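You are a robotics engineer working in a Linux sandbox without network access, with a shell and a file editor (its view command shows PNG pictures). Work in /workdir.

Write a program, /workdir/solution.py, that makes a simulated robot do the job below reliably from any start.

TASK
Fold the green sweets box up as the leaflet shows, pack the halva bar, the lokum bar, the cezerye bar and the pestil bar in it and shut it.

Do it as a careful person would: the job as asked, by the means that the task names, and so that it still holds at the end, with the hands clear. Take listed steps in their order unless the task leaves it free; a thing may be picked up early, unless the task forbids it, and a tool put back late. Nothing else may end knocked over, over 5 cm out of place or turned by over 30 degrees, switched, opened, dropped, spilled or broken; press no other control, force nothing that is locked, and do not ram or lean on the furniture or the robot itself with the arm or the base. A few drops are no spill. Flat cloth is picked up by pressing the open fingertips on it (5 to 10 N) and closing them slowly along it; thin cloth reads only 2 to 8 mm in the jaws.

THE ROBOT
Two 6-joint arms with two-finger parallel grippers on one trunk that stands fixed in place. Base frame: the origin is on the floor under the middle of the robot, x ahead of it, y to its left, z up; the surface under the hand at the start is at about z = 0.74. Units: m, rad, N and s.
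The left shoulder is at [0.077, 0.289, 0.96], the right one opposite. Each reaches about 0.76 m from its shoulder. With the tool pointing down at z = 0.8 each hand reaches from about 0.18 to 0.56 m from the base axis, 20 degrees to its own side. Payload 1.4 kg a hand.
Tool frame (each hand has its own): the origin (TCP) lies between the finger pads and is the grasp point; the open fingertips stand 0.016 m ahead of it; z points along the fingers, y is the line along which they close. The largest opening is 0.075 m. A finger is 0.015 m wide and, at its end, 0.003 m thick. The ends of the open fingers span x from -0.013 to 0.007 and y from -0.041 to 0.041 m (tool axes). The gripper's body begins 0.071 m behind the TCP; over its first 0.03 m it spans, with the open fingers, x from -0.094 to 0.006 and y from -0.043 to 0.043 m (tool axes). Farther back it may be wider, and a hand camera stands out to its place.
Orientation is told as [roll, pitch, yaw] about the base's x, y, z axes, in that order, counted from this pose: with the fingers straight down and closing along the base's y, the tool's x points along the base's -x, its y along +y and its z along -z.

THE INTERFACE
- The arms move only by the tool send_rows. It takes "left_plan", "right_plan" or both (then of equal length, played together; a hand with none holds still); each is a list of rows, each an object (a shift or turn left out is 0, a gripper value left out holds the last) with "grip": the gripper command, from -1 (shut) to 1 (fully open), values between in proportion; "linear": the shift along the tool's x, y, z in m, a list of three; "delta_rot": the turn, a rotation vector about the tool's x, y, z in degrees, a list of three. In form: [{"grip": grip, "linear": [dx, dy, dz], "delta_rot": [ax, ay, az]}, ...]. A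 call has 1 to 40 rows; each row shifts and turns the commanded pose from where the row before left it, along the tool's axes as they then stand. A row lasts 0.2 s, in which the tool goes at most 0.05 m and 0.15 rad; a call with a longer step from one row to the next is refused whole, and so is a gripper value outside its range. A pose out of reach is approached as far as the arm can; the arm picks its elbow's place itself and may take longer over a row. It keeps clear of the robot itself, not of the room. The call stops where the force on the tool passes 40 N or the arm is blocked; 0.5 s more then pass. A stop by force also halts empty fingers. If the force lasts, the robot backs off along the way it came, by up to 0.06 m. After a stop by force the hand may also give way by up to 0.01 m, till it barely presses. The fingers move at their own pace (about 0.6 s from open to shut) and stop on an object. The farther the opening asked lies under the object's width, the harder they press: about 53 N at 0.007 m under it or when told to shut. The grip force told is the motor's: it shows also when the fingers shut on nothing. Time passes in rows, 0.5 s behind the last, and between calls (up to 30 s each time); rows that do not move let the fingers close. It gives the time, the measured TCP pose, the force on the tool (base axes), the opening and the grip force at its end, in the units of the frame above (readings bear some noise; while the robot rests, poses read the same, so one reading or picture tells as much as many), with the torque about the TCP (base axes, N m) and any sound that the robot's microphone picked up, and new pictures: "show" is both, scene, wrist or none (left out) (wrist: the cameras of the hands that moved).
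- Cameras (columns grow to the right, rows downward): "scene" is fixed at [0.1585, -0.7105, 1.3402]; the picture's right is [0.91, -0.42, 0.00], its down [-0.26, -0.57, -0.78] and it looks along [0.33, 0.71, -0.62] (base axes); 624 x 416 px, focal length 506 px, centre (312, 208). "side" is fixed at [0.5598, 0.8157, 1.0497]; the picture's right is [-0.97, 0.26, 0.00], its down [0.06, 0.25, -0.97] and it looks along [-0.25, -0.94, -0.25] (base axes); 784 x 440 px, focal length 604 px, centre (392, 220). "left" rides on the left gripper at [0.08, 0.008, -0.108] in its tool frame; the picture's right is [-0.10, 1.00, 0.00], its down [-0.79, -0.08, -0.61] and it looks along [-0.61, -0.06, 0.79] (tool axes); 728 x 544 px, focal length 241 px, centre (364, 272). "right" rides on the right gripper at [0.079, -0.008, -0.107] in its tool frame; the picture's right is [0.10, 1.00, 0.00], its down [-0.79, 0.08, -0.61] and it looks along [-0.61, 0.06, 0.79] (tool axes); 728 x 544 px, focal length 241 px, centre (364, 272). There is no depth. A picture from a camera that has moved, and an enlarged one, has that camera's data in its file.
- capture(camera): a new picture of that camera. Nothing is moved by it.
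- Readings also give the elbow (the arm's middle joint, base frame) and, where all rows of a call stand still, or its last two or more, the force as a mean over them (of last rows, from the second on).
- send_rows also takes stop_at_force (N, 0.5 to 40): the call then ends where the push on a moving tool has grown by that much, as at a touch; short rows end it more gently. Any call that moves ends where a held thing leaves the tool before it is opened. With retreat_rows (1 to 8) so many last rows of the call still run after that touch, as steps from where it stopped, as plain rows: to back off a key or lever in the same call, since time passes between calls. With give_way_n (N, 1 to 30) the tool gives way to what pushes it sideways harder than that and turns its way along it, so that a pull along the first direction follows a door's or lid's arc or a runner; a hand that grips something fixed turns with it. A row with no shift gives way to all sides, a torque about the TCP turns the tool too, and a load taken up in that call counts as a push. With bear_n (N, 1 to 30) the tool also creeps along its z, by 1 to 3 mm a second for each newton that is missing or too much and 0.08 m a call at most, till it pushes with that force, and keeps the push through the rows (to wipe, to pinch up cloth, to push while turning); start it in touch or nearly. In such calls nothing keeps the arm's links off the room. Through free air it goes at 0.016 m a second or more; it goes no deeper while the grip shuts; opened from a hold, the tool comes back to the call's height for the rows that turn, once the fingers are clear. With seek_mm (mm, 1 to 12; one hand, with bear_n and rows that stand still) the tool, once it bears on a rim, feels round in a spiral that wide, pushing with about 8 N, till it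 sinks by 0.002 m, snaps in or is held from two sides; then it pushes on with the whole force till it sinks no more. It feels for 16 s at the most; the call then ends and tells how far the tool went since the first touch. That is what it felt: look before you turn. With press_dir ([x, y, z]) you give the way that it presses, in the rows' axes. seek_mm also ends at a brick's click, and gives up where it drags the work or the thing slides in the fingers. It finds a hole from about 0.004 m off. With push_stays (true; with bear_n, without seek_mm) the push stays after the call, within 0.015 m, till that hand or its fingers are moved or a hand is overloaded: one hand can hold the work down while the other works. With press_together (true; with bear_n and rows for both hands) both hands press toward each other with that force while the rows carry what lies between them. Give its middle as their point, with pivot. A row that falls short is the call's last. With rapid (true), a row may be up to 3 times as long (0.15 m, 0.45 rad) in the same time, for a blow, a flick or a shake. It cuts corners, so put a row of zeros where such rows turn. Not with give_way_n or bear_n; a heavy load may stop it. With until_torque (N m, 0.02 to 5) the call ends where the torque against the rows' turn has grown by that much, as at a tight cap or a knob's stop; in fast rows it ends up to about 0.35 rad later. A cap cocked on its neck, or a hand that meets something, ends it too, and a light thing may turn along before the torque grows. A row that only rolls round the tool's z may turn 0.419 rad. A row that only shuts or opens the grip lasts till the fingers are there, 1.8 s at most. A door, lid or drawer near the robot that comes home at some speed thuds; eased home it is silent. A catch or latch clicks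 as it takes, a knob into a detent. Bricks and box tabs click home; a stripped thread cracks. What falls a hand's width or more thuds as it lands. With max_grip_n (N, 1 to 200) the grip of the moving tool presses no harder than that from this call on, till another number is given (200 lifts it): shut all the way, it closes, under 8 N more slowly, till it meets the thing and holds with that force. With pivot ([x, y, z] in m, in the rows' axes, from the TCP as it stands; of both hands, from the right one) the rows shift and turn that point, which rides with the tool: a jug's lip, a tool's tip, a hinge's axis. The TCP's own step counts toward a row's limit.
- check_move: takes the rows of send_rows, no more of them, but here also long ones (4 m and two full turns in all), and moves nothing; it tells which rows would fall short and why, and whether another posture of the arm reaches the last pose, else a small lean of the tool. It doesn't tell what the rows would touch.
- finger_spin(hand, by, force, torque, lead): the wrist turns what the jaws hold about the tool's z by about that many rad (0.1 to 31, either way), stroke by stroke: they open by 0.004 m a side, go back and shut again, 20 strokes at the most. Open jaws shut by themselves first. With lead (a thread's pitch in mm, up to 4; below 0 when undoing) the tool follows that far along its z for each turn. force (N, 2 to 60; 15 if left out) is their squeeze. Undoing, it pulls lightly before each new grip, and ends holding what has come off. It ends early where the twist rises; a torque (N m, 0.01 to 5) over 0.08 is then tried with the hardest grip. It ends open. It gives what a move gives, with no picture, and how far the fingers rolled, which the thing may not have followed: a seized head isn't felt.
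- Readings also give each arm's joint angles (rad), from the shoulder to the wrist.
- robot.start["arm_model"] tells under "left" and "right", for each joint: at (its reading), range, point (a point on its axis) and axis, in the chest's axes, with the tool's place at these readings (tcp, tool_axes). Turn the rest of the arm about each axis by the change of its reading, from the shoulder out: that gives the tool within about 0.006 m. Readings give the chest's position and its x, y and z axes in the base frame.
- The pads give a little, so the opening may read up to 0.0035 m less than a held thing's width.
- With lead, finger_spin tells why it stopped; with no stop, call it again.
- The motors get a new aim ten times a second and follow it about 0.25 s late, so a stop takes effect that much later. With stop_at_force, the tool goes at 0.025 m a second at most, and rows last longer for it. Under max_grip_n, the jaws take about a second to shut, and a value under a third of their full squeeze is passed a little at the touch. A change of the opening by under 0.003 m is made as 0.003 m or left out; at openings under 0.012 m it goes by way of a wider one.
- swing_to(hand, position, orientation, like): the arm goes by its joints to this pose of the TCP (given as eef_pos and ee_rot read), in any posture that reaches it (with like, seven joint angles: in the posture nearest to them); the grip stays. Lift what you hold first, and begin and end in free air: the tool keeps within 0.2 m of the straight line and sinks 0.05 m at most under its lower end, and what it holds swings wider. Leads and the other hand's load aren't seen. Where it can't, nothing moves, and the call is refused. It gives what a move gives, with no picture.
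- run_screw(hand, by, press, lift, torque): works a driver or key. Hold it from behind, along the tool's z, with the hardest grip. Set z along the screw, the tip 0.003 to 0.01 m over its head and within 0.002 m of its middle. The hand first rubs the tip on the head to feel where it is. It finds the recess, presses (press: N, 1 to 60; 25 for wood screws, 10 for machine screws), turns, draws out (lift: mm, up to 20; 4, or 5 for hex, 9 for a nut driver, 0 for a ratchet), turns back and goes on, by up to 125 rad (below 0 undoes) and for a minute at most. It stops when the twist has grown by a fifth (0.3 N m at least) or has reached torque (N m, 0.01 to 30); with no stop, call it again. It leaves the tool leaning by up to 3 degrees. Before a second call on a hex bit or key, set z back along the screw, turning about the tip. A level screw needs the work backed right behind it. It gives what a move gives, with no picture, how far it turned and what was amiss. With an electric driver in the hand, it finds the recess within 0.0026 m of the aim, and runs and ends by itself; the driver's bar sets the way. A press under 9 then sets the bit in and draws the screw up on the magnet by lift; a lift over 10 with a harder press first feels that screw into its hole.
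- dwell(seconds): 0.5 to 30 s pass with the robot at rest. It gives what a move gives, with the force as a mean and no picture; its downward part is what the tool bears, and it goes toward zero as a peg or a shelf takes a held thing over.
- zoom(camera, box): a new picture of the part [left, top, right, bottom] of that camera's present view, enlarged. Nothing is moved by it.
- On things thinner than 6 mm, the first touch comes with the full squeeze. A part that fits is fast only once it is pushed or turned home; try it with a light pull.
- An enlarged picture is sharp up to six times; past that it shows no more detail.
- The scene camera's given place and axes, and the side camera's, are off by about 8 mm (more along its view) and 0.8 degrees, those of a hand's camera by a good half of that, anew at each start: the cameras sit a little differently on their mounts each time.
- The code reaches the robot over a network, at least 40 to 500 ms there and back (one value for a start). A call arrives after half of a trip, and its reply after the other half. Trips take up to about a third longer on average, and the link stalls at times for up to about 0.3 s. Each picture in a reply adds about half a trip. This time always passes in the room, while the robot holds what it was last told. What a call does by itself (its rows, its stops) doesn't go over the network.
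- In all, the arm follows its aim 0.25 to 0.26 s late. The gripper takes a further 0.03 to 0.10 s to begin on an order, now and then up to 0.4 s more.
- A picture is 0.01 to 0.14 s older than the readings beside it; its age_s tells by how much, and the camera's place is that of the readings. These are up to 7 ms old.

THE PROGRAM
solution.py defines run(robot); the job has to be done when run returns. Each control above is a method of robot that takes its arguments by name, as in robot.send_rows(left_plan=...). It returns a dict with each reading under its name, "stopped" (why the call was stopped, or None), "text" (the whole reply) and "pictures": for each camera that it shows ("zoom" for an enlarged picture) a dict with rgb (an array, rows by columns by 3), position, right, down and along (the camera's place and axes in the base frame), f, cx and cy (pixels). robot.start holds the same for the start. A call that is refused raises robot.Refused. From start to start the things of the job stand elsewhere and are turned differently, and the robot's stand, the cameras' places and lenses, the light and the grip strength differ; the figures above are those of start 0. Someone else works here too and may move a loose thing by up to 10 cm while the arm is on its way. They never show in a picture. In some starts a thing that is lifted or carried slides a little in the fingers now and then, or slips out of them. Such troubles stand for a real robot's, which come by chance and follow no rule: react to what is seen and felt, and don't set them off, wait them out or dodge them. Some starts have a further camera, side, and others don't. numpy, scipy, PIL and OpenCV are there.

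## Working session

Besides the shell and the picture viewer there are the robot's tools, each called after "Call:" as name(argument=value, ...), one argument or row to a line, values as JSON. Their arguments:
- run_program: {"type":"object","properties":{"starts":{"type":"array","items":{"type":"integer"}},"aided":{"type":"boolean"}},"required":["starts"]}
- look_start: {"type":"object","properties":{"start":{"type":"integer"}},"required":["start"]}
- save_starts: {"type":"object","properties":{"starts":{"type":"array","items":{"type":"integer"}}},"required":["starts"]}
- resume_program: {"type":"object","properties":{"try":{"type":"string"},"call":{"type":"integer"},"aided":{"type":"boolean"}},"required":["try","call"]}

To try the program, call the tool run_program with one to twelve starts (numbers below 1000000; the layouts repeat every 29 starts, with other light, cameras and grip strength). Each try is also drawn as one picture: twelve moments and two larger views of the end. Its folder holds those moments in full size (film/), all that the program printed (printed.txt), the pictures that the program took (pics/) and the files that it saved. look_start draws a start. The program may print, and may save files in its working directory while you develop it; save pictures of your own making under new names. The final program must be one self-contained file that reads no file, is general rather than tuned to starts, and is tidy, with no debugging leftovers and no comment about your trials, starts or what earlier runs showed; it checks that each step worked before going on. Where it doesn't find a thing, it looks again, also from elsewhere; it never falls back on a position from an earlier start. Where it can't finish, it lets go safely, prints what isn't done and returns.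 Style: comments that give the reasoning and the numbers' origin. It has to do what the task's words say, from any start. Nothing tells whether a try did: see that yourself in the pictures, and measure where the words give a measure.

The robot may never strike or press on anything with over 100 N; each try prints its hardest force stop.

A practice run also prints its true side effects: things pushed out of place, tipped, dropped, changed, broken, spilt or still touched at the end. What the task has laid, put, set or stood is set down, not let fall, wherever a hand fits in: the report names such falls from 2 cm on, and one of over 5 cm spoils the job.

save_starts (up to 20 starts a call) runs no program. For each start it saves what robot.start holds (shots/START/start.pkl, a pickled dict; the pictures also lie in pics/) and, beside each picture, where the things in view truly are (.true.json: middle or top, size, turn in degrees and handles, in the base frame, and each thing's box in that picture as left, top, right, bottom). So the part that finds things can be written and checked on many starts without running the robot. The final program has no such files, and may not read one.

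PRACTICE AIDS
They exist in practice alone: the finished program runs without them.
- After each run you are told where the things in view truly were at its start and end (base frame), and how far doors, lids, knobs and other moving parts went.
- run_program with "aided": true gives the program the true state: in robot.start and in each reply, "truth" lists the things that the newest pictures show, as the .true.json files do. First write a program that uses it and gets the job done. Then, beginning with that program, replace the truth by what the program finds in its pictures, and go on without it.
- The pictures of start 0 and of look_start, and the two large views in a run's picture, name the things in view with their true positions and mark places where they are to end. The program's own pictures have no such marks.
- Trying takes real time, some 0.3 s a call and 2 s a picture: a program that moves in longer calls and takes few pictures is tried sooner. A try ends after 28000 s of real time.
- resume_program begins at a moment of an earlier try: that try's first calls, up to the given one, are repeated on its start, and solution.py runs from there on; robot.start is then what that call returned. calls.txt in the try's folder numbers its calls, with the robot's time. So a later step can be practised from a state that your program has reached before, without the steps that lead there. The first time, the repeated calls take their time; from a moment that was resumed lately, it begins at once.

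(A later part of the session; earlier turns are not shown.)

View /tmp/m.png

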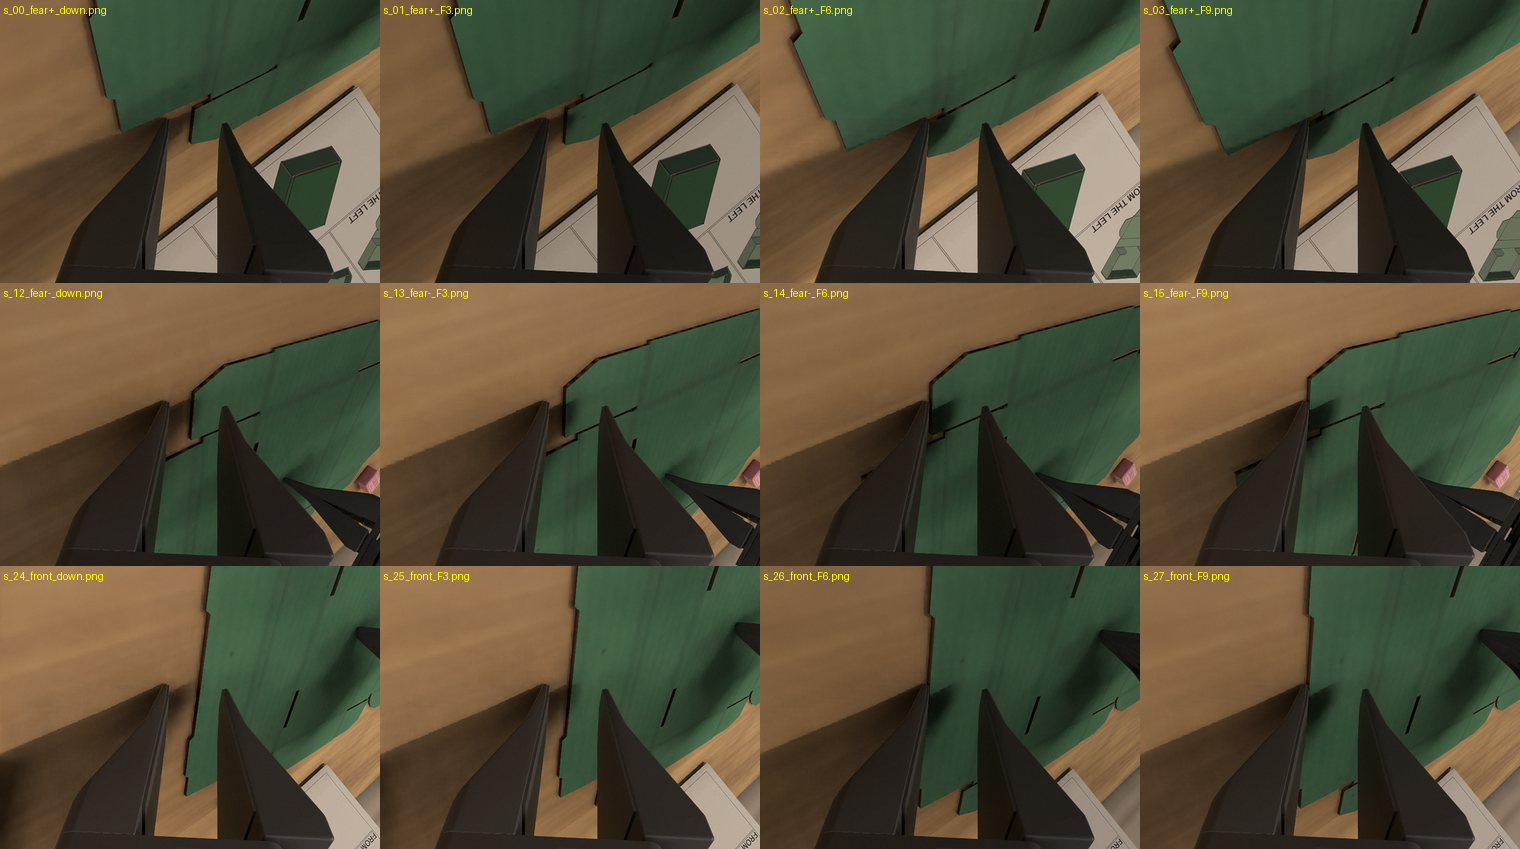

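```bash
cd /workdir; ls; ls dev; wc -l dev/*.py; cat dev/mk.sh; cat dev/base.py dev/model.py
```

```text
dev
geo.py
pics
runs
shots
solution.py
start0
base.py
cal20.pkl
core.py
dbg.py
e1.py
e10.py
e11.py
e12.py
e13.py
e14.py
e15.py
e16.py
e2.py
e3.py
e4.py
e5.py
e6.py
e7.py
e8.py
e9.py
eye.py
fold.py
job.py
kin.py
mk.sh
model.py
mont.py
off.py
oldfit.py
outl.py
plan.py
rect.py
t1.py
t10.py
t11.py
t12.py
t2.py
t3.py
t4.py
t5.py
t6.py
t7.py
t8.py
t9.py
x.py
    11 dev/base.py
   246 dev/core.py
    27 dev/dbg.py
    16 dev/e1.py
    30 dev/e10.py
    34 dev/e11.py
    51 dev/e12.py
    31 dev/e13.py
    39 dev/e14.py
    14 dev/e15.py
     8 dev/e16.py
    12 dev/e2.py
    22 dev/e3.py
    22 dev/e4.py
    14 dev/e5.py
    18 dev/e6.py
    26 dev/e7.py
    38 dev/e8.py
    35 dev/e9.py
    41 dev/eye.py
   210 dev/fold.py
    51 dev/job.py
   112 dev/kin.py
   205 dev/model.py
    14 dev/mont.py
     6 dev/off.py
    52 dev/oldfit.py
    22 dev/outl.py
   175 dev/plan.py
    24 dev/rect.py
    14 dev/t1.py
    18 dev/t10.py
    15 dev/t11.py
    19 dev/t12.py
    16 dev/t2.py
    12 dev/t3.py
    44 dev/t4.py
    11 dev/t5.py
    28 dev/t6.py
    20 dev/t7.py
    19 dev/t8.py
    24 dev/t9.py
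    70 dev/x.py
  1916 total
#!/bin/bash
cd /workdir; cat dev/base.py dev/model.py dev/kin.py dev/core.py dev/plan.py dev/eye.py dev/fold.py dev/job.py dev/dbg.py dev/x.py "$@" > /workdir/solution.py
import numpy as np, cv2, time, pickle
from scipy.spatial.transform import Rotation as Rot
from scipy.sparse.csgraph import dijkstra
R0=np.diag([-1.,1.,-1.])
def rot_of(rpy): return Rot.from_euler('xyz',rpy).as_matrix()@R0
def rpy_of(R): return Rot.from_matrix(R@R0).as_euler('xyz')
def rv(v): return Rot.from_rotvec(v).as_matrix()
def lg(R): return Rot.from_matrix(R).as_rotvec()
def Rz(d): return rv([0,0,np.radians(d)])
def Ry(d): return rv([0,np.radians(d),0])
def Rx(d): return rv([np.radians(d),0,0])
# ---------------------------------------------------------------- the blank
CARD = 0.003
def _mirror(half):
    return half + [(-x, y) for x, y in reversed(half)]
def _panels():
    P = {}
    def add(name, parent, pivot, axis, outline):
        P[name] = dict(parent=parent, pivot=np.array([*pivot, 0.]) / 1000, axis=np.array([*axis, 0.]),
                       outline=np.array(outline, float) / 1000)
    add('base', None, (0, 0), (1, 0), _mirror([(96.5, -66.6), (96.5, -63.1), (96.5, 63.1), (96.5, 66.6)]))
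    add('front', 'base', (0, -66.6), (-1, 0), _mirror([(96.5, -66.6), (98, -73), (98, -111.5), (93.5, -111.5)]))
    add('top', 'front', (0, -111.5), (-1, 0), _mirror([(93.5, -111.5), (93.5, -118.3)]))
    add('inner', 'top', (0, -118.3), (-1, 0), _mirror([(93.5, -118.3), (90, -159.9), (70.7, -159.9), (68, -162.9), (38, -162.9), (35.2, -159.9)]))
    add('back', 'base', (0, 66.6), (1, 0), _mirror([(96.5, 66.6), (96.5, 111.5), (92.5, 111.5)]))
    add('lid', 'back', (0, 111.5), (1, 0), _mirror([(92.5, 111.5), (92.5, 118.4), (92.5, 227.4), (92.5, 234.5), (87.3, 234.5)]))
    add('flap', 'lid', (0, 234.5), (1, 0), _mirror([(87.3, 234.5), (75.5, 271)]))
    for tag, s in (('+', 1), ('-', -1)):
        def side(points):
            return [(s * x, y) for x, y in points]
        add('side' + tag, 'base', (s * 96.5, 0), (0, -s), side([(96.5, -63.1), (100.5, -63.1), (139.2, -63.1), (141.5, -63.1), (141.5, 63.1), (139.2, 63.1), (100.5, 63.1), (96.5, 63.1)]))
        add('fear' + tag, 'side' + tag, (0, -63.1), (-1, 0), side([(100.5, -63.1), (139.2, -63.1), (139.2, -100.8), (129.2, -120.6), (100.5, -120.6)]))
        add('bear' + tag, 'side' + tag, (0, 63.1), (1, 0), side([(100.5, 63.1), (139.2, 63.1), (139.2, 95.3), (129.7, 114.6), (100.5, 114.6)]))
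        add('wing' + tag, 'lid', (s * 91.8, 0), (0, -s), side([(92.5, 118.4), (99.5, 119.6), (106, 123.5), (114.7, 132.8), (121.6, 143), (129.1, 158), (129.1, 213), (92.5, 227.4)]))
    return P
PANELS = _panels()
NAMES = list(PANELS)
HINGES = NAMES[1:]
SLOTS = [np.array([(s * 35, -57.3), (s * 72, -57.3), (s * 72, -62.6), (s * 35, -62.6)]) / 1000 for s in (1, -1)]

def _edges(step=0.005):
    """Sample points on the outlines: panel, place, tangent, outward normal, cut (True) or crease."""
    rows = []
    rings = [(i, PANELS[n]['outline'], 1) for i, n in enumerate(NAMES)] + [(0, s, -1) for s in SLOTS]
    keys = [set() for _ in NAMES]
    for i, ring, _ in rings:
        for a, b in zip(ring, np.roll(ring, -1, 0)):
            keys[i].add(frozenset((tuple(a), tuple(b))))
    for i, ring, sense in rings:
        nxt = np.roll(ring, -1, 0)
        sense *= np.sign(np.sum(ring[:, 0] * nxt[:, 1] - ring[:, 1] * nxt[:, 0]))
        for a, b in zip(ring, nxt):
            length = np.linalg.norm(b - a)
            if length < 0.0055:
                continue
            t = (b - a) / length
            other = [j for j in range(len(NAMES)) if j != i and frozenset((tuple(a), tuple(b))) in keys[j]]
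            n = max(1, int(length / step))
            for u in (np.arange(n) + 0.5) / n:
                rows.append((i, *(a + u * (b - a)), *t, sense * t[1], -sense * t[0], other[0] if other else -1))
    rows = np.array(rows)
    z = np.zeros((len(rows), 1))
    return rows[:, 0].astype(int), np.c_[rows[:, 1:3], z], np.c_[rows[:, 3:5], z], np.c_[rows[:, 5:7], z], rows[:, 7].astype(int)
E_PANEL, E_POINT, E_TAN, E_OUT, E_OTHER = _edges()

def _label_map():
    lab = np.full((1000, 640), -1, np.int16)
    for i, n in enumerate(NAMES):
        cv2.fillPoly(lab, [np.round((PANELS[n]['outline'] + [0.16, 0.2]) * 2000 * 16).astype(np.int32)], i, shift=4)
    for s in SLOTS:
        cv2.fillPoly(lab, [np.round((s + [0.16, 0.2]) * 2000 * 16).astype(np.int32)], -1, shift=4)
    return lab
LABELS = _label_map()

def axis_turn(axis, angle):
    x, y, z = axis
    K = np.array([[0, -z, y], [z, 0, -x], [-y, x, 0]])
    return np.eye(3) + np.sin(angle) * K + (1 - np.cos(angle)) * K @ K

class Box:
    """Pose of the floor panel (its mid-plane) and the 14 crease angles in degrees."""
    def __init__(self, pos, R, angles=None):
        self.pos, self.R = np.array(pos, float), np.array(R, float)
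        self.ang = dict.fromkeys(HINGES, 0.0)
        self.ang.update(angles or {})
    def copy(self, **angles):
        return Box(self.pos, self.R, {**self.ang, **angles})
    def with_(self, angles):
        return Box(self.pos, self.R, {**self.ang, **angles})
    @property
    def yaw(self):
        return np.degrees(np.arctan2(self.R[1, 0], self.R[0, 0]))
    def frames(self):
        Rs, ts = [self.R], [self.pos]
        for n in HINGES:
            p = PANELS[n]
            j = NAMES.index(p['parent'])
            Q = axis_turn(p['axis'], np.radians(self.ang[n]))
            Rs.append(Rs[j] @ Q)
            ts.append(ts[j] + Rs[j] @ (p['pivot'] - Q @ p['pivot']))
        return np.array(Rs), np.array(ts)
    def at(self, x, y, z=0.0, panel='base'):
        """Base-frame place of a point given in mm in the flat blank's axes, riding on a panel."""
        Rs, ts = self.frames()
        i = NAMES.index(panel)
        return ts[i] + Rs[i] @ (np.array([x, y, z]) / 1000)
    def local(self, P):
        return (np.asarray(P) - self.pos) @ self.R * 1000

def first_hit(frames, eye, rays):
    """For rays from eye: the parameter and the panel of the nearest hit (inf and -1 for none)."""
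    best, who = np.full(len(rays), np.inf), np.full(len(rays), -1)
    for i, (R, t) in enumerate(zip(*frames)):
        o, d = (eye - t) @ R, rays @ R
        with np.errstate(divide='ignore', invalid='ignore'):
            s = np.nan_to_num(-o[2] / d[:, 2], nan=-1, posinf=-1, neginf=-1)
        ij = np.clip((o[:2] + s[:, None] * d[:, :2] + [0.16, 0.2]) * 2000 + 0.5, 0, [639, 999]).astype(int)
        hit = (LABELS[ij[:, 1], ij[:, 0]] == i) & (s > 0) & (s < best)
        best[hit], who[hit] = s[hit], i
    return best, who

class View:
    """A picture with its camera; R's columns are the camera's right, down and along."""
    def __init__(self, pic):
        self.rgb = np.asarray(pic['rgb'])
        self.pos = np.array(pic['position'], float)
        self.R = Rot.from_matrix(np.array([pic['right'], pic['down'], pic['along']], float).T).as_matrix()
        self.f, self.c = float(pic['f']), np.array([pic['cx'], pic['cy']], float) - 0.5
        self.size = np.array(self.rgb.shape[1::-1])
        self._feat, self.balls = None, (np.zeros((0, 3)), np.zeros(0))
    def hidden(self, P):
        """Whether an arm is in the way of each point."""
        c, r = self.balls[0] - self.pos, self.balls[1] + 0.003
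        far = np.linalg.norm(c, axis=1) > r + 0.03
        c, r, d = c[far], r[far], np.linalg.norm(P - self.pos, axis=1, keepdims=True)
        along = (P - self.pos) / d @ c.T
        return np.any((along > 0) & (along < d) & (np.sum(c * c, 1) - along ** 2 < r * r), 1)
    def project(self, P):
        q = (np.asarray(P) - self.pos) @ self.R
        return self.c + self.f * q[..., :2] / np.maximum(q[..., 2:], 1e-3), q[..., 2]
    def rays(self, uv):
        uv = np.asarray(uv, float)
        return np.concatenate([(uv - self.c) / self.f, np.ones(uv.shape[:-1] + (1,))], -1) @ self.R.T
    def on_plane(self, uv, z):
        d = self.rays(uv)
        return self.pos + d * ((z - self.pos[2]) / d[..., 2:])
    @property
    def feat(self):
        """Per pixel: greenness (card about 0.25, wood under -0.05, grey 0) and log brightness."""
        if self._feat is None:
            im = cv2.GaussianBlur(self.rgb.astype(np.float32), (0, 0), 0.7)
            r, g, b = im[..., 0], im[..., 1], im[..., 2]
            green = np.minimum(g - r, 2 * (g - b) + 0.15 * g) / (g + r + 12)
            self._feat = np.dstack([green, np.log(g + 6)])
        return self._feat
    def sample(self, uv):
        uv = uv.astype(np.float32)
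        return cv2.remap(self.feat, uv[..., 0], uv[..., 1], cv2.INTER_LINEAR, borderMode=cv2.BORDER_REPLICATE)

def visible_edges(box, view):
    """Outline samples that the view can see, each on the card's face that looks at the camera."""
    Rs, ts = frames = box.frames()
    R, t = Rs[E_PANEL], ts[E_PANEL]
    mid = t + np.einsum('nij,nj->ni', R, E_POINT)
    ray = mid - view.pos
    dist = np.linalg.norm(ray, axis=1)
    facing = -np.einsum('ni,ni->n', R[:, :, 2], ray) / dist
    flat = E_POINT + np.sign(facing)[:, None] * [0, 0, CARD / 2]
    P = t + np.einsum('nij,nj->ni', R, flat)
    uv, depth = view.project(P)
    tan = view.project(P + 0.001 * np.einsum('nij,nj->ni', R, E_TAN))[0] - uv
    out = view.project(P + 0.001 * np.einsum('nij,nj->ni', R, E_OUT))[0] - uv
    normal = np.c_[tan[:, 1], -tan[:, 0]] / (np.linalg.norm(tan, axis=1, keepdims=True) + 1e-9)
    normal *= np.sign(np.sum(normal * out, 1))[:, None]
    ok = (depth > 0.03) & (np.abs(facing) > 0.1) & np.all((uv > 3) & (uv < view.size - 4), 1)
    # A crease counts only where it is a silhouette: its two panels show opposite faces.
    Ro = Rs[E_OTHER]
    ok &= (E_OTHER < 0) | (np.sign(facing) != np.sign(-np.einsum('ni,ni->n', Ro[:, :, 2], ray)))
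    inside = t + np.einsum('nij,nj->ni', R, flat - 0.0015 * E_OUT)
    s, who = first_hit(frames, view.pos, inside - view.pos)
    ok &= ((s > 0.995) | (who == E_PANEL)) & ~view.hidden(P)
    px_per_m = view.f / np.maximum(depth, 0.03)
    behind = first_hit(frames, view.pos, view.rays(uv + normal * (0.0022 * px_per_m)[:, None]))[1]
    # Where the cut side of the card shows, it is a brown line even against green.
    cut_shows = (E_OTHER < 0) * np.maximum(0, -np.einsum('nij,nj,ni->n', R, E_OUT, ray) / dist) * CARD * px_per_m
    k = np.flatnonzero(ok)
    return dict(k=k, flat=flat[k], uv=uv[k], normal=normal[k], scale=px_per_m[k], behind=behind[k], cut=cut_shows[k])

def find_edges(view, e, reach):
    """Along each sample's normal, the nearest clear end of the green face within reach (m)."""
    n = len(e['k'])
    if n == 0:
        return np.zeros(0), np.zeros(0)
    half = np.maximum(reach * e['scale'], 3.0)
    N = int(np.clip(half.max(), 6, 60))
    step = np.maximum(half / N, 0.5)
    s = np.arange(-N - 3, N + 4)[None] * step[:, None]
    uv = e['uv'][:, None] + s[..., None] * e['normal'][:, None]
    tan = np.c_[-e['normal'][:, 1], e['normal'][:, 0]][:, None] * np.maximum(1, 0.0007 * e['scale'])[:, None, None]
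    F = (view.sample(uv) + view.sample(uv + tan) + view.sample(uv - tan)) / 3
    g, lum = F[..., 0], F[..., 1]
    inner, outer = (g[:, 1:-5] + g[:, :-6]) / 2, np.minimum(g[:, 5:-1], g[:, 6:])
    drop = (g[:, 1:-5] + g[:, 2:-4] - g[:, 4:-2] - g[:, 5:-1]) / 2
    shade = np.abs(lum[:, 1:-5] + lum[:, 2:-4] - lum[:, 4:-2] - lum[:, 5:-1]) / 2
    on_green = ((e['behind'] >= 0) & (e['cut'] < 1.0))[:, None]
    score = np.where(on_green, np.maximum(drop, 0.4 * shade * (outer > 0.1)), drop) * (inner > 0.1)
    s = s[:, 3:-3]
    score *= (np.abs(s) <= half[:, None]) & np.all((uv > 0) & (uv < view.size - 1), 2)[:, 3:-3]
    peak = np.zeros_like(score, bool)
    peak[:, 1:-1] = (score[:, 1:-1] >= score[:, :-2]) & (score[:, 1:-1] > score[:, 2:]) & (score[:, 1:-1] > 0.04)
    j = np.clip(np.argmax(peak * np.minimum(score, 0.15) * (1.2 - np.abs(s) / half[:, None]), 1), 1, score.shape[1] - 2)
    i = np.arange(n)
    a, b, c = score[i, j - 1], score[i, j], score[i, j + 1]
    offset = s[i, j] + step * np.clip(0.5 * (a - c) / np.minimum(a - 2 * b + c, -1e-6), -0.5, 0.5)
    return offset, peak[i, j] * np.minimum(1, b / 0.12)
```

```bash
cd /workdir; cat dev/kin.py dev/core.py
```

```text
# ---------------------------------------------------------------- arm kinematics
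JOINTS = [0, 1, 3, 4, 5, 6]
class Chain:
    """The six turning joints of one arm, from robot.start['arm_model']."""
    def __init__(self, start, hand):
        m = start['arm_model'][hand]
        chest = np.array(start['chest position'], float)
        self.q0 = np.array(m['at'])[JOINTS]
        self.lo, self.hi = np.array(m['range'])[JOINTS].T
        self.point = np.array(m['point'])[JOINTS] + chest
        self.axis = np.array(m['axis'])[JOINTS]
        self.axis /= np.linalg.norm(self.axis, axis=1, keepdims=True)
        self.tcp = np.array(m['tcp']) + chest
        self.R = Rot.from_matrix(np.array(m['tool_axes']).T).as_matrix()
        # With all joints at zero the arm stands upright, which gives the link lengths.
        p, R, points, axes = self.links(np.zeros(6))
        wrist = np.array([points[5, 0], points[4, 1], points[4, 2]])
        self.side = np.sign(axes[0, 2])
        self.foot, self.shoulder, self.wrist = points[0], points[1], (wrist - p) @ R
        fore = points[3] - points[2]
        self.lengths = points[2, 2] - points[1, 2], np.hypot(fore[0], fore[2]), wrist[2] - points[3, 2]
        self.crook = np.arctan2(fore[0], fore[2])
    def links(self, q):
        R, t, points, axes = np.eye(3), np.zeros(3), [], []
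        for p, a, d in zip(self.point, self.axis, q - self.q0):
            points.append(R @ p + t)
            axes.append(R @ a)
            Q = axis_turn(a, d)
            R, t = R @ Q, t + R @ (p - Q @ p)
        return R @ self.tcp + t, R @ self.R, np.array(points), np.array(axes)
    def fk(self, q):
        return self.links(q)[:2]
    def poses(self, qs):
        R, t = np.tile(np.eye(3), (len(qs), 1, 1)), np.zeros((len(qs), 3))
        for p, a, d in zip(self.point, self.axis, (qs - self.q0).T):
            Q = rv(d[:, None] * a)
            R, t = R @ Q, t + (R @ (p - Q @ p)[..., None])[..., 0]
        return R @ self.tcp + t, R @ self.R
    def jac(self, q):
        p, R, points, axes = self.links(q)
        return p, R, np.r_[np.cross(axes, p - points).T, axes.T]
    def ik(self, p, R):
        """Joint angles for (arrays of) poses in closed form, the room to the nearest joint limit or
        to a stretched elbow (rad, below 0: out of reach), and elbow, wrist hinge and wrist."""
        upper, fore, hand = self.lengths
        wrist = p + R @ self.wrist
        d = wrist - self.foot
        yaw = np.arctan2(d[..., 1], d[..., 0])
        out = np.stack([np.cos(yaw), np.sin(yaw), 0 * yaw], -1)
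        across, up = np.cross(UP, out), 0 * out + UP
        def dot(a, b):
            return np.sum(a * b, -1)
        def ray(angle):
            return np.sin(angle)[..., None] * out + np.cos(angle)[..., None] * up
        x, y, z = R[..., 0], R[..., 1], R[..., 2]
        pitch = np.arctan2(dot(z, out), z[..., 2]) % (2 * np.pi)
        q5 = np.arccos(np.clip(self.side * dot(z, across), -1, 1))
        q6 = np.arctan2(-self.side * dot(y, ray(pitch + np.pi / 2)), dot(x, ray(pitch + np.pi / 2)))
        hinge = wrist - hand * ray(pitch)
        shoulder = self.foot * [1, 1, 0] + (self.shoulder[0] - self.foot[0]) * out + self.shoulder[2] * up
        a, b = dot(hinge - shoulder, out), (hinge - shoulder)[..., 2]
        cos = (a * a + b * b - upper ** 2 - fore ** 2) / (2 * upper * fore)
        bend = np.arccos(np.clip(cos, -1, 1))
        q2 = np.arctan2(a, b) - np.arctan2(fore * np.sin(bend), upper + fore * np.cos(bend))
        q3 = bend - self.crook
        q = np.stack([self.side * yaw, q2, q3, pitch - q2 - q3, q5, q6], -1)
        room = np.minimum(np.minimum(q - self.lo, self.hi - q).min(-1), np.minimum(bend - 0.35, 4 * (0.94 - cos) + 0.1))
        room = np.minimum(room, np.sin(q5) - 0.35)
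        return q, room, np.stack([shoulder + upper * ray(q2), hinge, wrist, wrist - 0.07 * ray(pitch + np.pi / 2), shoulder], -2)
UP = np.array([0.0, 0.0, 1.0])

# ---------------------------------------------------------------- shapes for keeping clear
def _finger_balls():
    """Balls (x, y from the pad, z, radius; mm) that fill one finger, a triangular plate."""
    balls = []
    for z, x0, x1, r in ((14.6, -4, 4.8, 1.4), (11, -7.5, 4.8, 1.7), (6, -11.5, 4.8, 2.2), (0, -16, 4.5, 2.8), (-8, -22, 4.5, 3.6),
                         (-17, -29, 4.5, 4.5), (-28, -38, 4, 6), (-41, -50, 2, 9), (-58, -80, -1, 14)):
        for x in np.linspace(x0, x1, int((x1 - x0) / (1.6 * r + 4)) + 2):
            balls.append((x, r + 0.05 * (16 - z), z, r))
    return balls + [(x, 26, -66, 10) for x in (-84, -60, -36, -14, 2)]
FINGER = np.array(_finger_balls()) / 1000
PALM = np.array([(x, y, -86, 16) for x in (-80, -56, -32, -8) for y in (-30, 0, 30)]
                + [(-44, 0, z, 32) for z in (-110, -135, -160, -185)] + [(-82, 0, -112, 20)]
                + [(x, 0, -126, 8) for x in (0, 20, 40, 60)] + [(90, 0, -120, 26)]) / 1000

def hand_balls(opening):
    f = FINGER + [0, opening / 2, 0, 0]
    return np.r_[f, f * [1, -1, 1, 1], PALM]

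def arm_balls(p, R, joints, opening):
    """Centres (poses x balls x 3) and radii of the hand, the wrist and the forearm."""
    b = hand_balls(opening)
    elbow, hinge, wrist, motor, shoulder = joints.transpose(1, 0, 2)
    arm = np.stack([wrist, (wrist + motor) / 2, motor, (motor + hinge) / 2] + [hinge + u * (elbow - hinge) for u in (0, 0.2, 0.4, 0.6, 0.8, 1)]
                   + [elbow + u * (shoulder - elbow) for u in (0.2, 0.4, 0.6)], 1)
    return np.concatenate([p[:, None] + b[:, :3] @ R.transpose(0, 2, 1), arm], 1), np.r_[b[:, 3], [0.04] * ARM_BALLS]

def block_gap(centres, radii, block):
    """Distance of each ball from a block given by its middle, axes and half sizes."""
    middle, R, half = block
    d = np.abs((centres - middle) @ R) - half
    return np.linalg.norm(np.maximum(d, 0), axis=-1) + np.minimum(d.max(-1), 0) - radii

def ball_gap(a, ra, b, rb):
    """Least distance between two sets of balls, for each pose."""
    d2 = np.sum(a * a, -1)[:, :, None] + np.sum(b * b, -1)[:, None] - 2 * a @ b.transpose(0, 2, 1)
    return (np.sqrt(np.maximum(d2, 0)) - ra[:, None] - rb).min((1, 2))
def block(middle, half, R=np.eye(3)):
    return np.array(middle, float), R, np.array(half, float)
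TRUNK = {'plate': block((0, 0, 0.865), (0.155, 0.45, 0.025)), 'post': block((0, 0, 1.2), (0.04, 0.04, 0.35)),
         'left': block((0.07, 0.3, 0.94), (0.06, 0.06, 0.07)), 'right': block((0.07, -0.3, 0.94), (0.06, 0.06, 0.07))}
ARM_BALLS = 13
# ---------------------------------------------------------------- hands
HANDS = ('left', 'right')
TABLE = 0.74
TIP = np.array([0.0, 0.0, 0.016])
PEAK = np.array([0.006, 0.0, 0.0155])
OPEN = 0.075
STIFF = np.array([80., 80., 80., 10., 10., 10.])

class Hand:
    def __init__(self, start, name):
        self.name, self.chain = name, Chain(start, name)
        self.q = self.chain.q0.copy()
        self.slack = np.zeros(6)      # side of the gear play that each joint rests on, -1 to 1
        self.read(start)
        self.cmd = self.q.copy()      # joint angles of the commanded pose
        self.sense = np.zeros(6)      # side of the friction band that the command is on
        self.band = np.array([[-6, -25, -26, -14, -10, -11], [6, 25, 10, 17, 10, 11]]) / 1000
        self.aim = self.q.copy()      # joint angles wanted at the end of the last move
        self.push = np.zeros(3)
        self.opening = OPEN
        self.holds = None             # the panel that it presses on the table
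        self.err = np.zeros(24)
    def read(self, r):
        self.stands_at(np.array(r[self.name + '_eef_pos'], float), rot_of(r[self.name + '_ee_rot']), np.array(r[self.name + '_joint angles'], float)[JOINTS])
        self.force = np.array(r[self.name + '_ft_force'], float)
        self.width = float(r[self.name + '_grip_width'])
    def stands_at(self, p_read, R_read, q):
        """The pose is told more finely than the joint angles, so these are fitted to it."""
        self.p_read, self.R_read = p_read, R_read
        p, R, J = self.chain.jac(q)
        q = q + np.linalg.solve(J.T @ J + 1e-5 * np.eye(6), J.T @ np.r_[p_read - p, lg(R_read @ R.T)])
        self.travel = np.abs(q - self.q)
        self.slack = np.clip(self.slack + (q - self.q) / 0.012, -1, 1)
        self.q = q
    def true(self, q=None, err=None, slack=None):
        q = self.q if q is None else q
        e = self.err if err is None else err
        slack = self.slack if slack is None else slack
        p, R = self.chain.fk(q + e[:6] + e[6:12] * slack)
        return p + e[12:15] + R @ e[18:21], rv(e[15:18]) @ R
    def camera(self, err=None):
        e = self.err if err is None else err
        p, R = self.true(err=e)
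        Q = rv(e[21:24])
        return p + R @ (PEAK + Q @ (self.eye[0] - PEAK)), R @ Q @ self.eye[1]
    def tip(self, point=TIP):
        p, R = self.true()
        return p + R @ point
    def solve(self, p, R, slack):
        """Joint readings at which the hand truly has this pose."""
        e = self.err
        shift = e[:6] + e[6:12] * slack
        q, room, _ = self.chain.ik(p - e[12:15] - R @ e[18:21], rv(-e[15:18]) @ R)
        return q - shift, room
    def command(self, q, sense, push):
        lo, hi = self.band
        J = self.chain.jac(q)[2][:3]
        return np.clip(q + (lo + hi) / 2 + sense * (hi - lo) / 2 + J.T @ push / STIFF, self.chain.lo + 0.01, self.chain.hi - 0.01)
    def follow(self, poses, pushes=None):
        """Commands that lead the hand through true poses, each a friction band ahead of the joints."""
        out, slack = [], self.slack.copy()
        for i, (p, R) in enumerate(poses):
            q, room = self.solve(p, R, slack)
            if room < 0:
                note('out of reach', self.name, np.round(p, 3), round(room, 3))
            slack = np.clip(slack + (q - self.aim) / 0.012, -1, 1)
            self.sense = np.clip(self.sense + (q - self.aim) / 0.002, -1, 1)
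            self.aim = q
            if pushes is not None:
                self.push = np.array(pushes[i], float)
            out.append(self.command(q, self.sense, self.push))
        return out
    def rows(self, commands):
        out = []
        for q in commands:
            (p0, Ra), (p1, Rb) = self.chain.fk(self.cmd), self.chain.fk(q)
            w = lg(Ra.T @ Rb)
            n = int(max(np.linalg.norm(p1 - p0) / 0.049, np.linalg.norm(w) / 0.148)) + 1
            for i in range(n):
                out.append({'linear': ((Ra @ rv(w * i / n)).T @ (p1 - p0) / n).tolist(), 'delta_rot': np.degrees(w / n).tolist()})
            self.cmd = q
        return out

def between(a, b, point=TIP, step=0.02, turn=6.0, n=None):
    """Poses from a (left out) to b that move the given tool point along a straight line."""
    (pa, Ra), (pb, Rb) = a, b
    ta, tb, w = pa + Ra @ point, pb + Rb @ point, lg(Rb @ Ra.T)
    n = n or int(max(np.linalg.norm(tb - ta) / step, np.degrees(np.linalg.norm(w)) / turn)) + 1
    out = []
    for u in np.arange(1, n + 1) / n:
        R = rv(u * w) @ Ra
        out.append((ta + u * (tb - ta) - R @ point, R))
    return out

def pose_at(P, R, point=TIP):
    return np.asarray(P, float) - R @ point, R

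class World:
    """The robot and one Kalman filter over the box, both arms' errors and the fixed cameras' errors."""
    NB = 4 + len(HINGES)
    def __init__(self, robot):
        self.robot, self.last = robot, robot.start
        self.hands = {h: Hand(robot.start, h) for h in HANDS}
        self.fixed = {c: View(p) for c, p in robot.start['pictures'].items() if c not in HANDS}
        self.cam_err = {c: np.zeros(6) for c in self.fixed}
        sd = [0.05, 0.05, 0.002, 0.3] + [0.002] * len(HINGES)
        self.slot = {}
        for h, hand in self.hands.items():
            v = View(robot.start['pictures'][h])
            hand.eye = hand.mount = (v.pos - hand.p_read) @ hand.R_read, hand.R_read.T @ v.R
            self.slot[h] = slice(len(sd), len(sd) + 24)
            sd += [0.015, 0.015, 0.02, 0.035, 0.035, 0.035] + [0.004, 0.003, 0.003, 0.008, 0.008, 0.012] + LOCAL_SD + [0.004] * 3 + [0.007] * 3
        for c in self.fixed:
            self.slot[c] = slice(len(sd), len(sd) + 6)
            sd += [0.01] * 3 + [0.012] * 3
        self.P = np.diag(np.square(sd))
        self.box, self.things = None, {}
    def took(self, r):
        self.last = r
        for h, hand in self.hands.items():
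            hand.read(r)
            keep = np.exp(-np.linalg.norm(hand.travel) / 0.6)
            k = np.arange(12, 18) + self.slot[h].start
            hand.err[12:18] *= keep
            self.P[k] *= keep
            self.P[:, k] *= keep
            self.P[k, k] += (1 - keep ** 2) * np.square(LOCAL_SD)
        return r
    def play(self, commands, opening=None, rest=2, **options):
        plans = {h: self.hands[h].rows(c) for h, c in commands.items()}
        for h, w in (opening or {}).items():
            w = np.atleast_1d(w)
            self.hands[h].opening = w[-1]
            plans[h] = plans.get(h) or [{} for _ in w]
            for i, width in enumerate(w):
                plans[h][i * len(plans[h]) // len(w)]['grip'] = float(np.clip(2 * width / OPEN - 1, -1, 1))
        n = max(map(len, plans.values())) + rest
        for i in range(0, n, 40):
            part = {h + '_plan': [dict(row) for row in (p + [{'linear': [0, 0, 0]}] * n)[i:min(n, i + 40)]] for h, p in plans.items()}
            r = self.took(self.robot.send_rows(**part, **options))
            if r['stopped'] or 'out of reach' in r['text']:
                note('STOP', r['stopped'], [l for l in r['text'].split('\n') if 'reach' in l])
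                for h in plans:
                    hand = self.hands[h]
                    hand.cmd, hand.aim, hand.push = hand.q.copy(), hand.q.copy(), np.zeros(3)
                return False
        return True
    def shift_state(self, dx):
        b = self.box
        self.box = Box(b.pos + dx[:3], axis_turn((0, 0, 1), dx[3]) @ b.R, {n: b.ang[n] + np.degrees(d) for n, d in zip(HINGES, dx[4:])})
        for h, hand in self.hands.items():
            hand.err += dx[self.slot[h]]
        for c in self.fixed:
            self.cam_err[c] += dx[self.slot[c]]
    def loosen(self, shift=0.0, turn=0.0, **angles):
        for k, s in ((0, shift), (1, shift), (3, np.radians(turn))):
            self.P[k, k] += s * s
    def unsure(self, name, angle, sd):
        k = 4 + HINGES.index(name)
        self.P[k], self.P[:, k] = 0, 0
        self.P[k, k] = np.radians(sd) ** 2
        self.box.ang[name] = angle
    def place_view(self, camera, pic):
        """The view at its corrected place, and how that place depends on the filter's state."""
        v = View(pic)
        H = np.zeros((6, len(self.P)))
        if camera in self.hands:
            hand = self.hands[camera]
            R = v.R @ hand.mount[1].T
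            hand.stands_at(v.pos - R @ hand.mount[0], R, hand.q)
            v.pos, v.R = hand.camera()
            for j in range(24):
                p, R = hand.camera(hand.err + 1e-5 * np.eye(24)[j])
                H[:, self.slot[camera].start + j] = np.r_[p - v.pos, lg(R @ v.R.T)] / 1e-5
            v.noise = [0.0003] * 3 + [0.002] * 3
        else:
            e = self.cam_err[camera]
            v.pos, v.R = self.fixed[camera].pos + e[:3], rv(e[3:]) @ self.fixed[camera].R
            H[:, self.slot[camera]] = np.eye(6)
            v.noise = [0.0003] * 3 + [0.0002] * 3
        v.H, v.camera = H, camera
        balls = [shape_of(self, h) for h in HANDS]
        v.balls = np.concatenate([c[0] for c, _ in balls]), np.concatenate([r for _, r in balls])
        return v
    def update(self, views, reaches=(0.012, 0.006, 0.003, 0.002, 0.0015)):
        H = np.vstack([np.eye(self.NB, len(self.P))] + [v.H for v in views])
        S = H @ self.P @ H.T + np.diag(np.square([1e-5] * self.NB + sum((v.noise for v in views), [])))
        z, S_after, info = fit(self.box, views, S, reaches)
        K = self.P @ H.T @ np.linalg.inv(S)
        self.shift_state(K @ z)
        self.P -= K @ (S - S_after) @ K.T
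        self.P = (self.P + self.P.T) / 2
        return info
LOCAL_SD = [0.0015] * 3 + [0.006] * 3

def fit(box, views, prior, reaches):
    """The step of the box's pose, its creases and each camera's pose that makes the outlines match."""
    nb = World.NB
    x = np.zeros(len(prior))
    stiffness = np.linalg.inv(prior)
    first = [(v.pos.copy(), v.R.copy()) for v in views]
    def place(x):
        for i, (v, (p, R)) in enumerate(zip(views, first)):
            d = x[nb + 6 * i:nb + 6 * i + 6]
            v.pos, v.R = p + d[:3], rv(d[3:]) @ R
        return Box(box.pos + x[:3], axis_turn((0, 0, 1), x[3]) @ box.R, {n: box.ang[n] + np.degrees(d) for n, d in zip(HINGES, x[4:])})
    for reach in reaches:
        b = place(x)
        Rs, ts = b.frames()
        rs, Js, ws, noises, panels, seen = [], [], [], [], [], []
        for i, v in enumerate(views):
            e = visible_edges(b, v)
            off, w = find_edges(v, e, reach)
            m = w > 0
            k, scale = E_PANEL[e['k'][m]], e['scale'][m]
            P = ts[k] + np.einsum('nij,nj->ni', Rs[k], e['flat'][m])
            q, n = (P - v.pos) @ v.R, e['normal'][m]
            g = np.c_[n, -np.sum(n * q[:, :2], 1) / q[:, 2]] @ v.R.T    # metres across the edge per metre of the point
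            J = np.zeros((len(P), len(x)))
            J[:, :3], J[:, 3] = g, np.cross(P - b.pos, g)[:, 2]
            for j, name in enumerate(HINGES):
                R, t = Rs[j + 1], ts[j + 1]
                J[:, 4 + j] = RIDES[j + 1, k] * (np.cross(P - t - R @ PANELS[name]['pivot'], g) @ (R @ PANELS[name]['axis']))
            J[:, nb + 6 * i:nb + 6 * i + 6] = -np.c_[g, np.cross(P - v.pos, g)]
            rs.append(-off[m] / scale), Js.append(J), ws.append(w[m]), noises.append(np.hypot(0.0005, 0.7 / scale))
            panels.append(k), seen.append(E_PANEL[e['k']])
        r, J, weight, noise, panel, seen = map(np.concatenate, (rs, Js, ws, noises, panels, seen))
        dx = np.zeros(len(x))
        for width in (reach, reach / 2, reach / 4, reach / 4):
            c = np.maximum(width, noise)
            w = 0.5 * weight / (1 + ((r + J @ dx) / c) ** 2) ** 2 / c ** 2
            A = J.T @ (J * w[:, None]) + stiffness
            dx = -np.linalg.solve(A, J.T @ (w * r) + stiffness @ x)
        x += dx
    place(x)
    good = np.abs(r + J @ dx) < 1.5 * noise
    info = {n: (int(np.sum(good & (panel == i))), int(np.sum(seen == i))) for i, n in enumerate(NAMES)}
    info['all'] = int(good.sum()), len(seen)
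    return x, np.linalg.inv(A), info

def _rides():
    M = np.eye(len(NAMES))
    for i, n in enumerate(NAMES[1:], 1):
        M[:, i] += M[:, NAMES.index(PANELS[n]['parent'])]
    return M
RIDES = _rides()   # RIDES[a, b] is 1 where panel b moves with crease a
```

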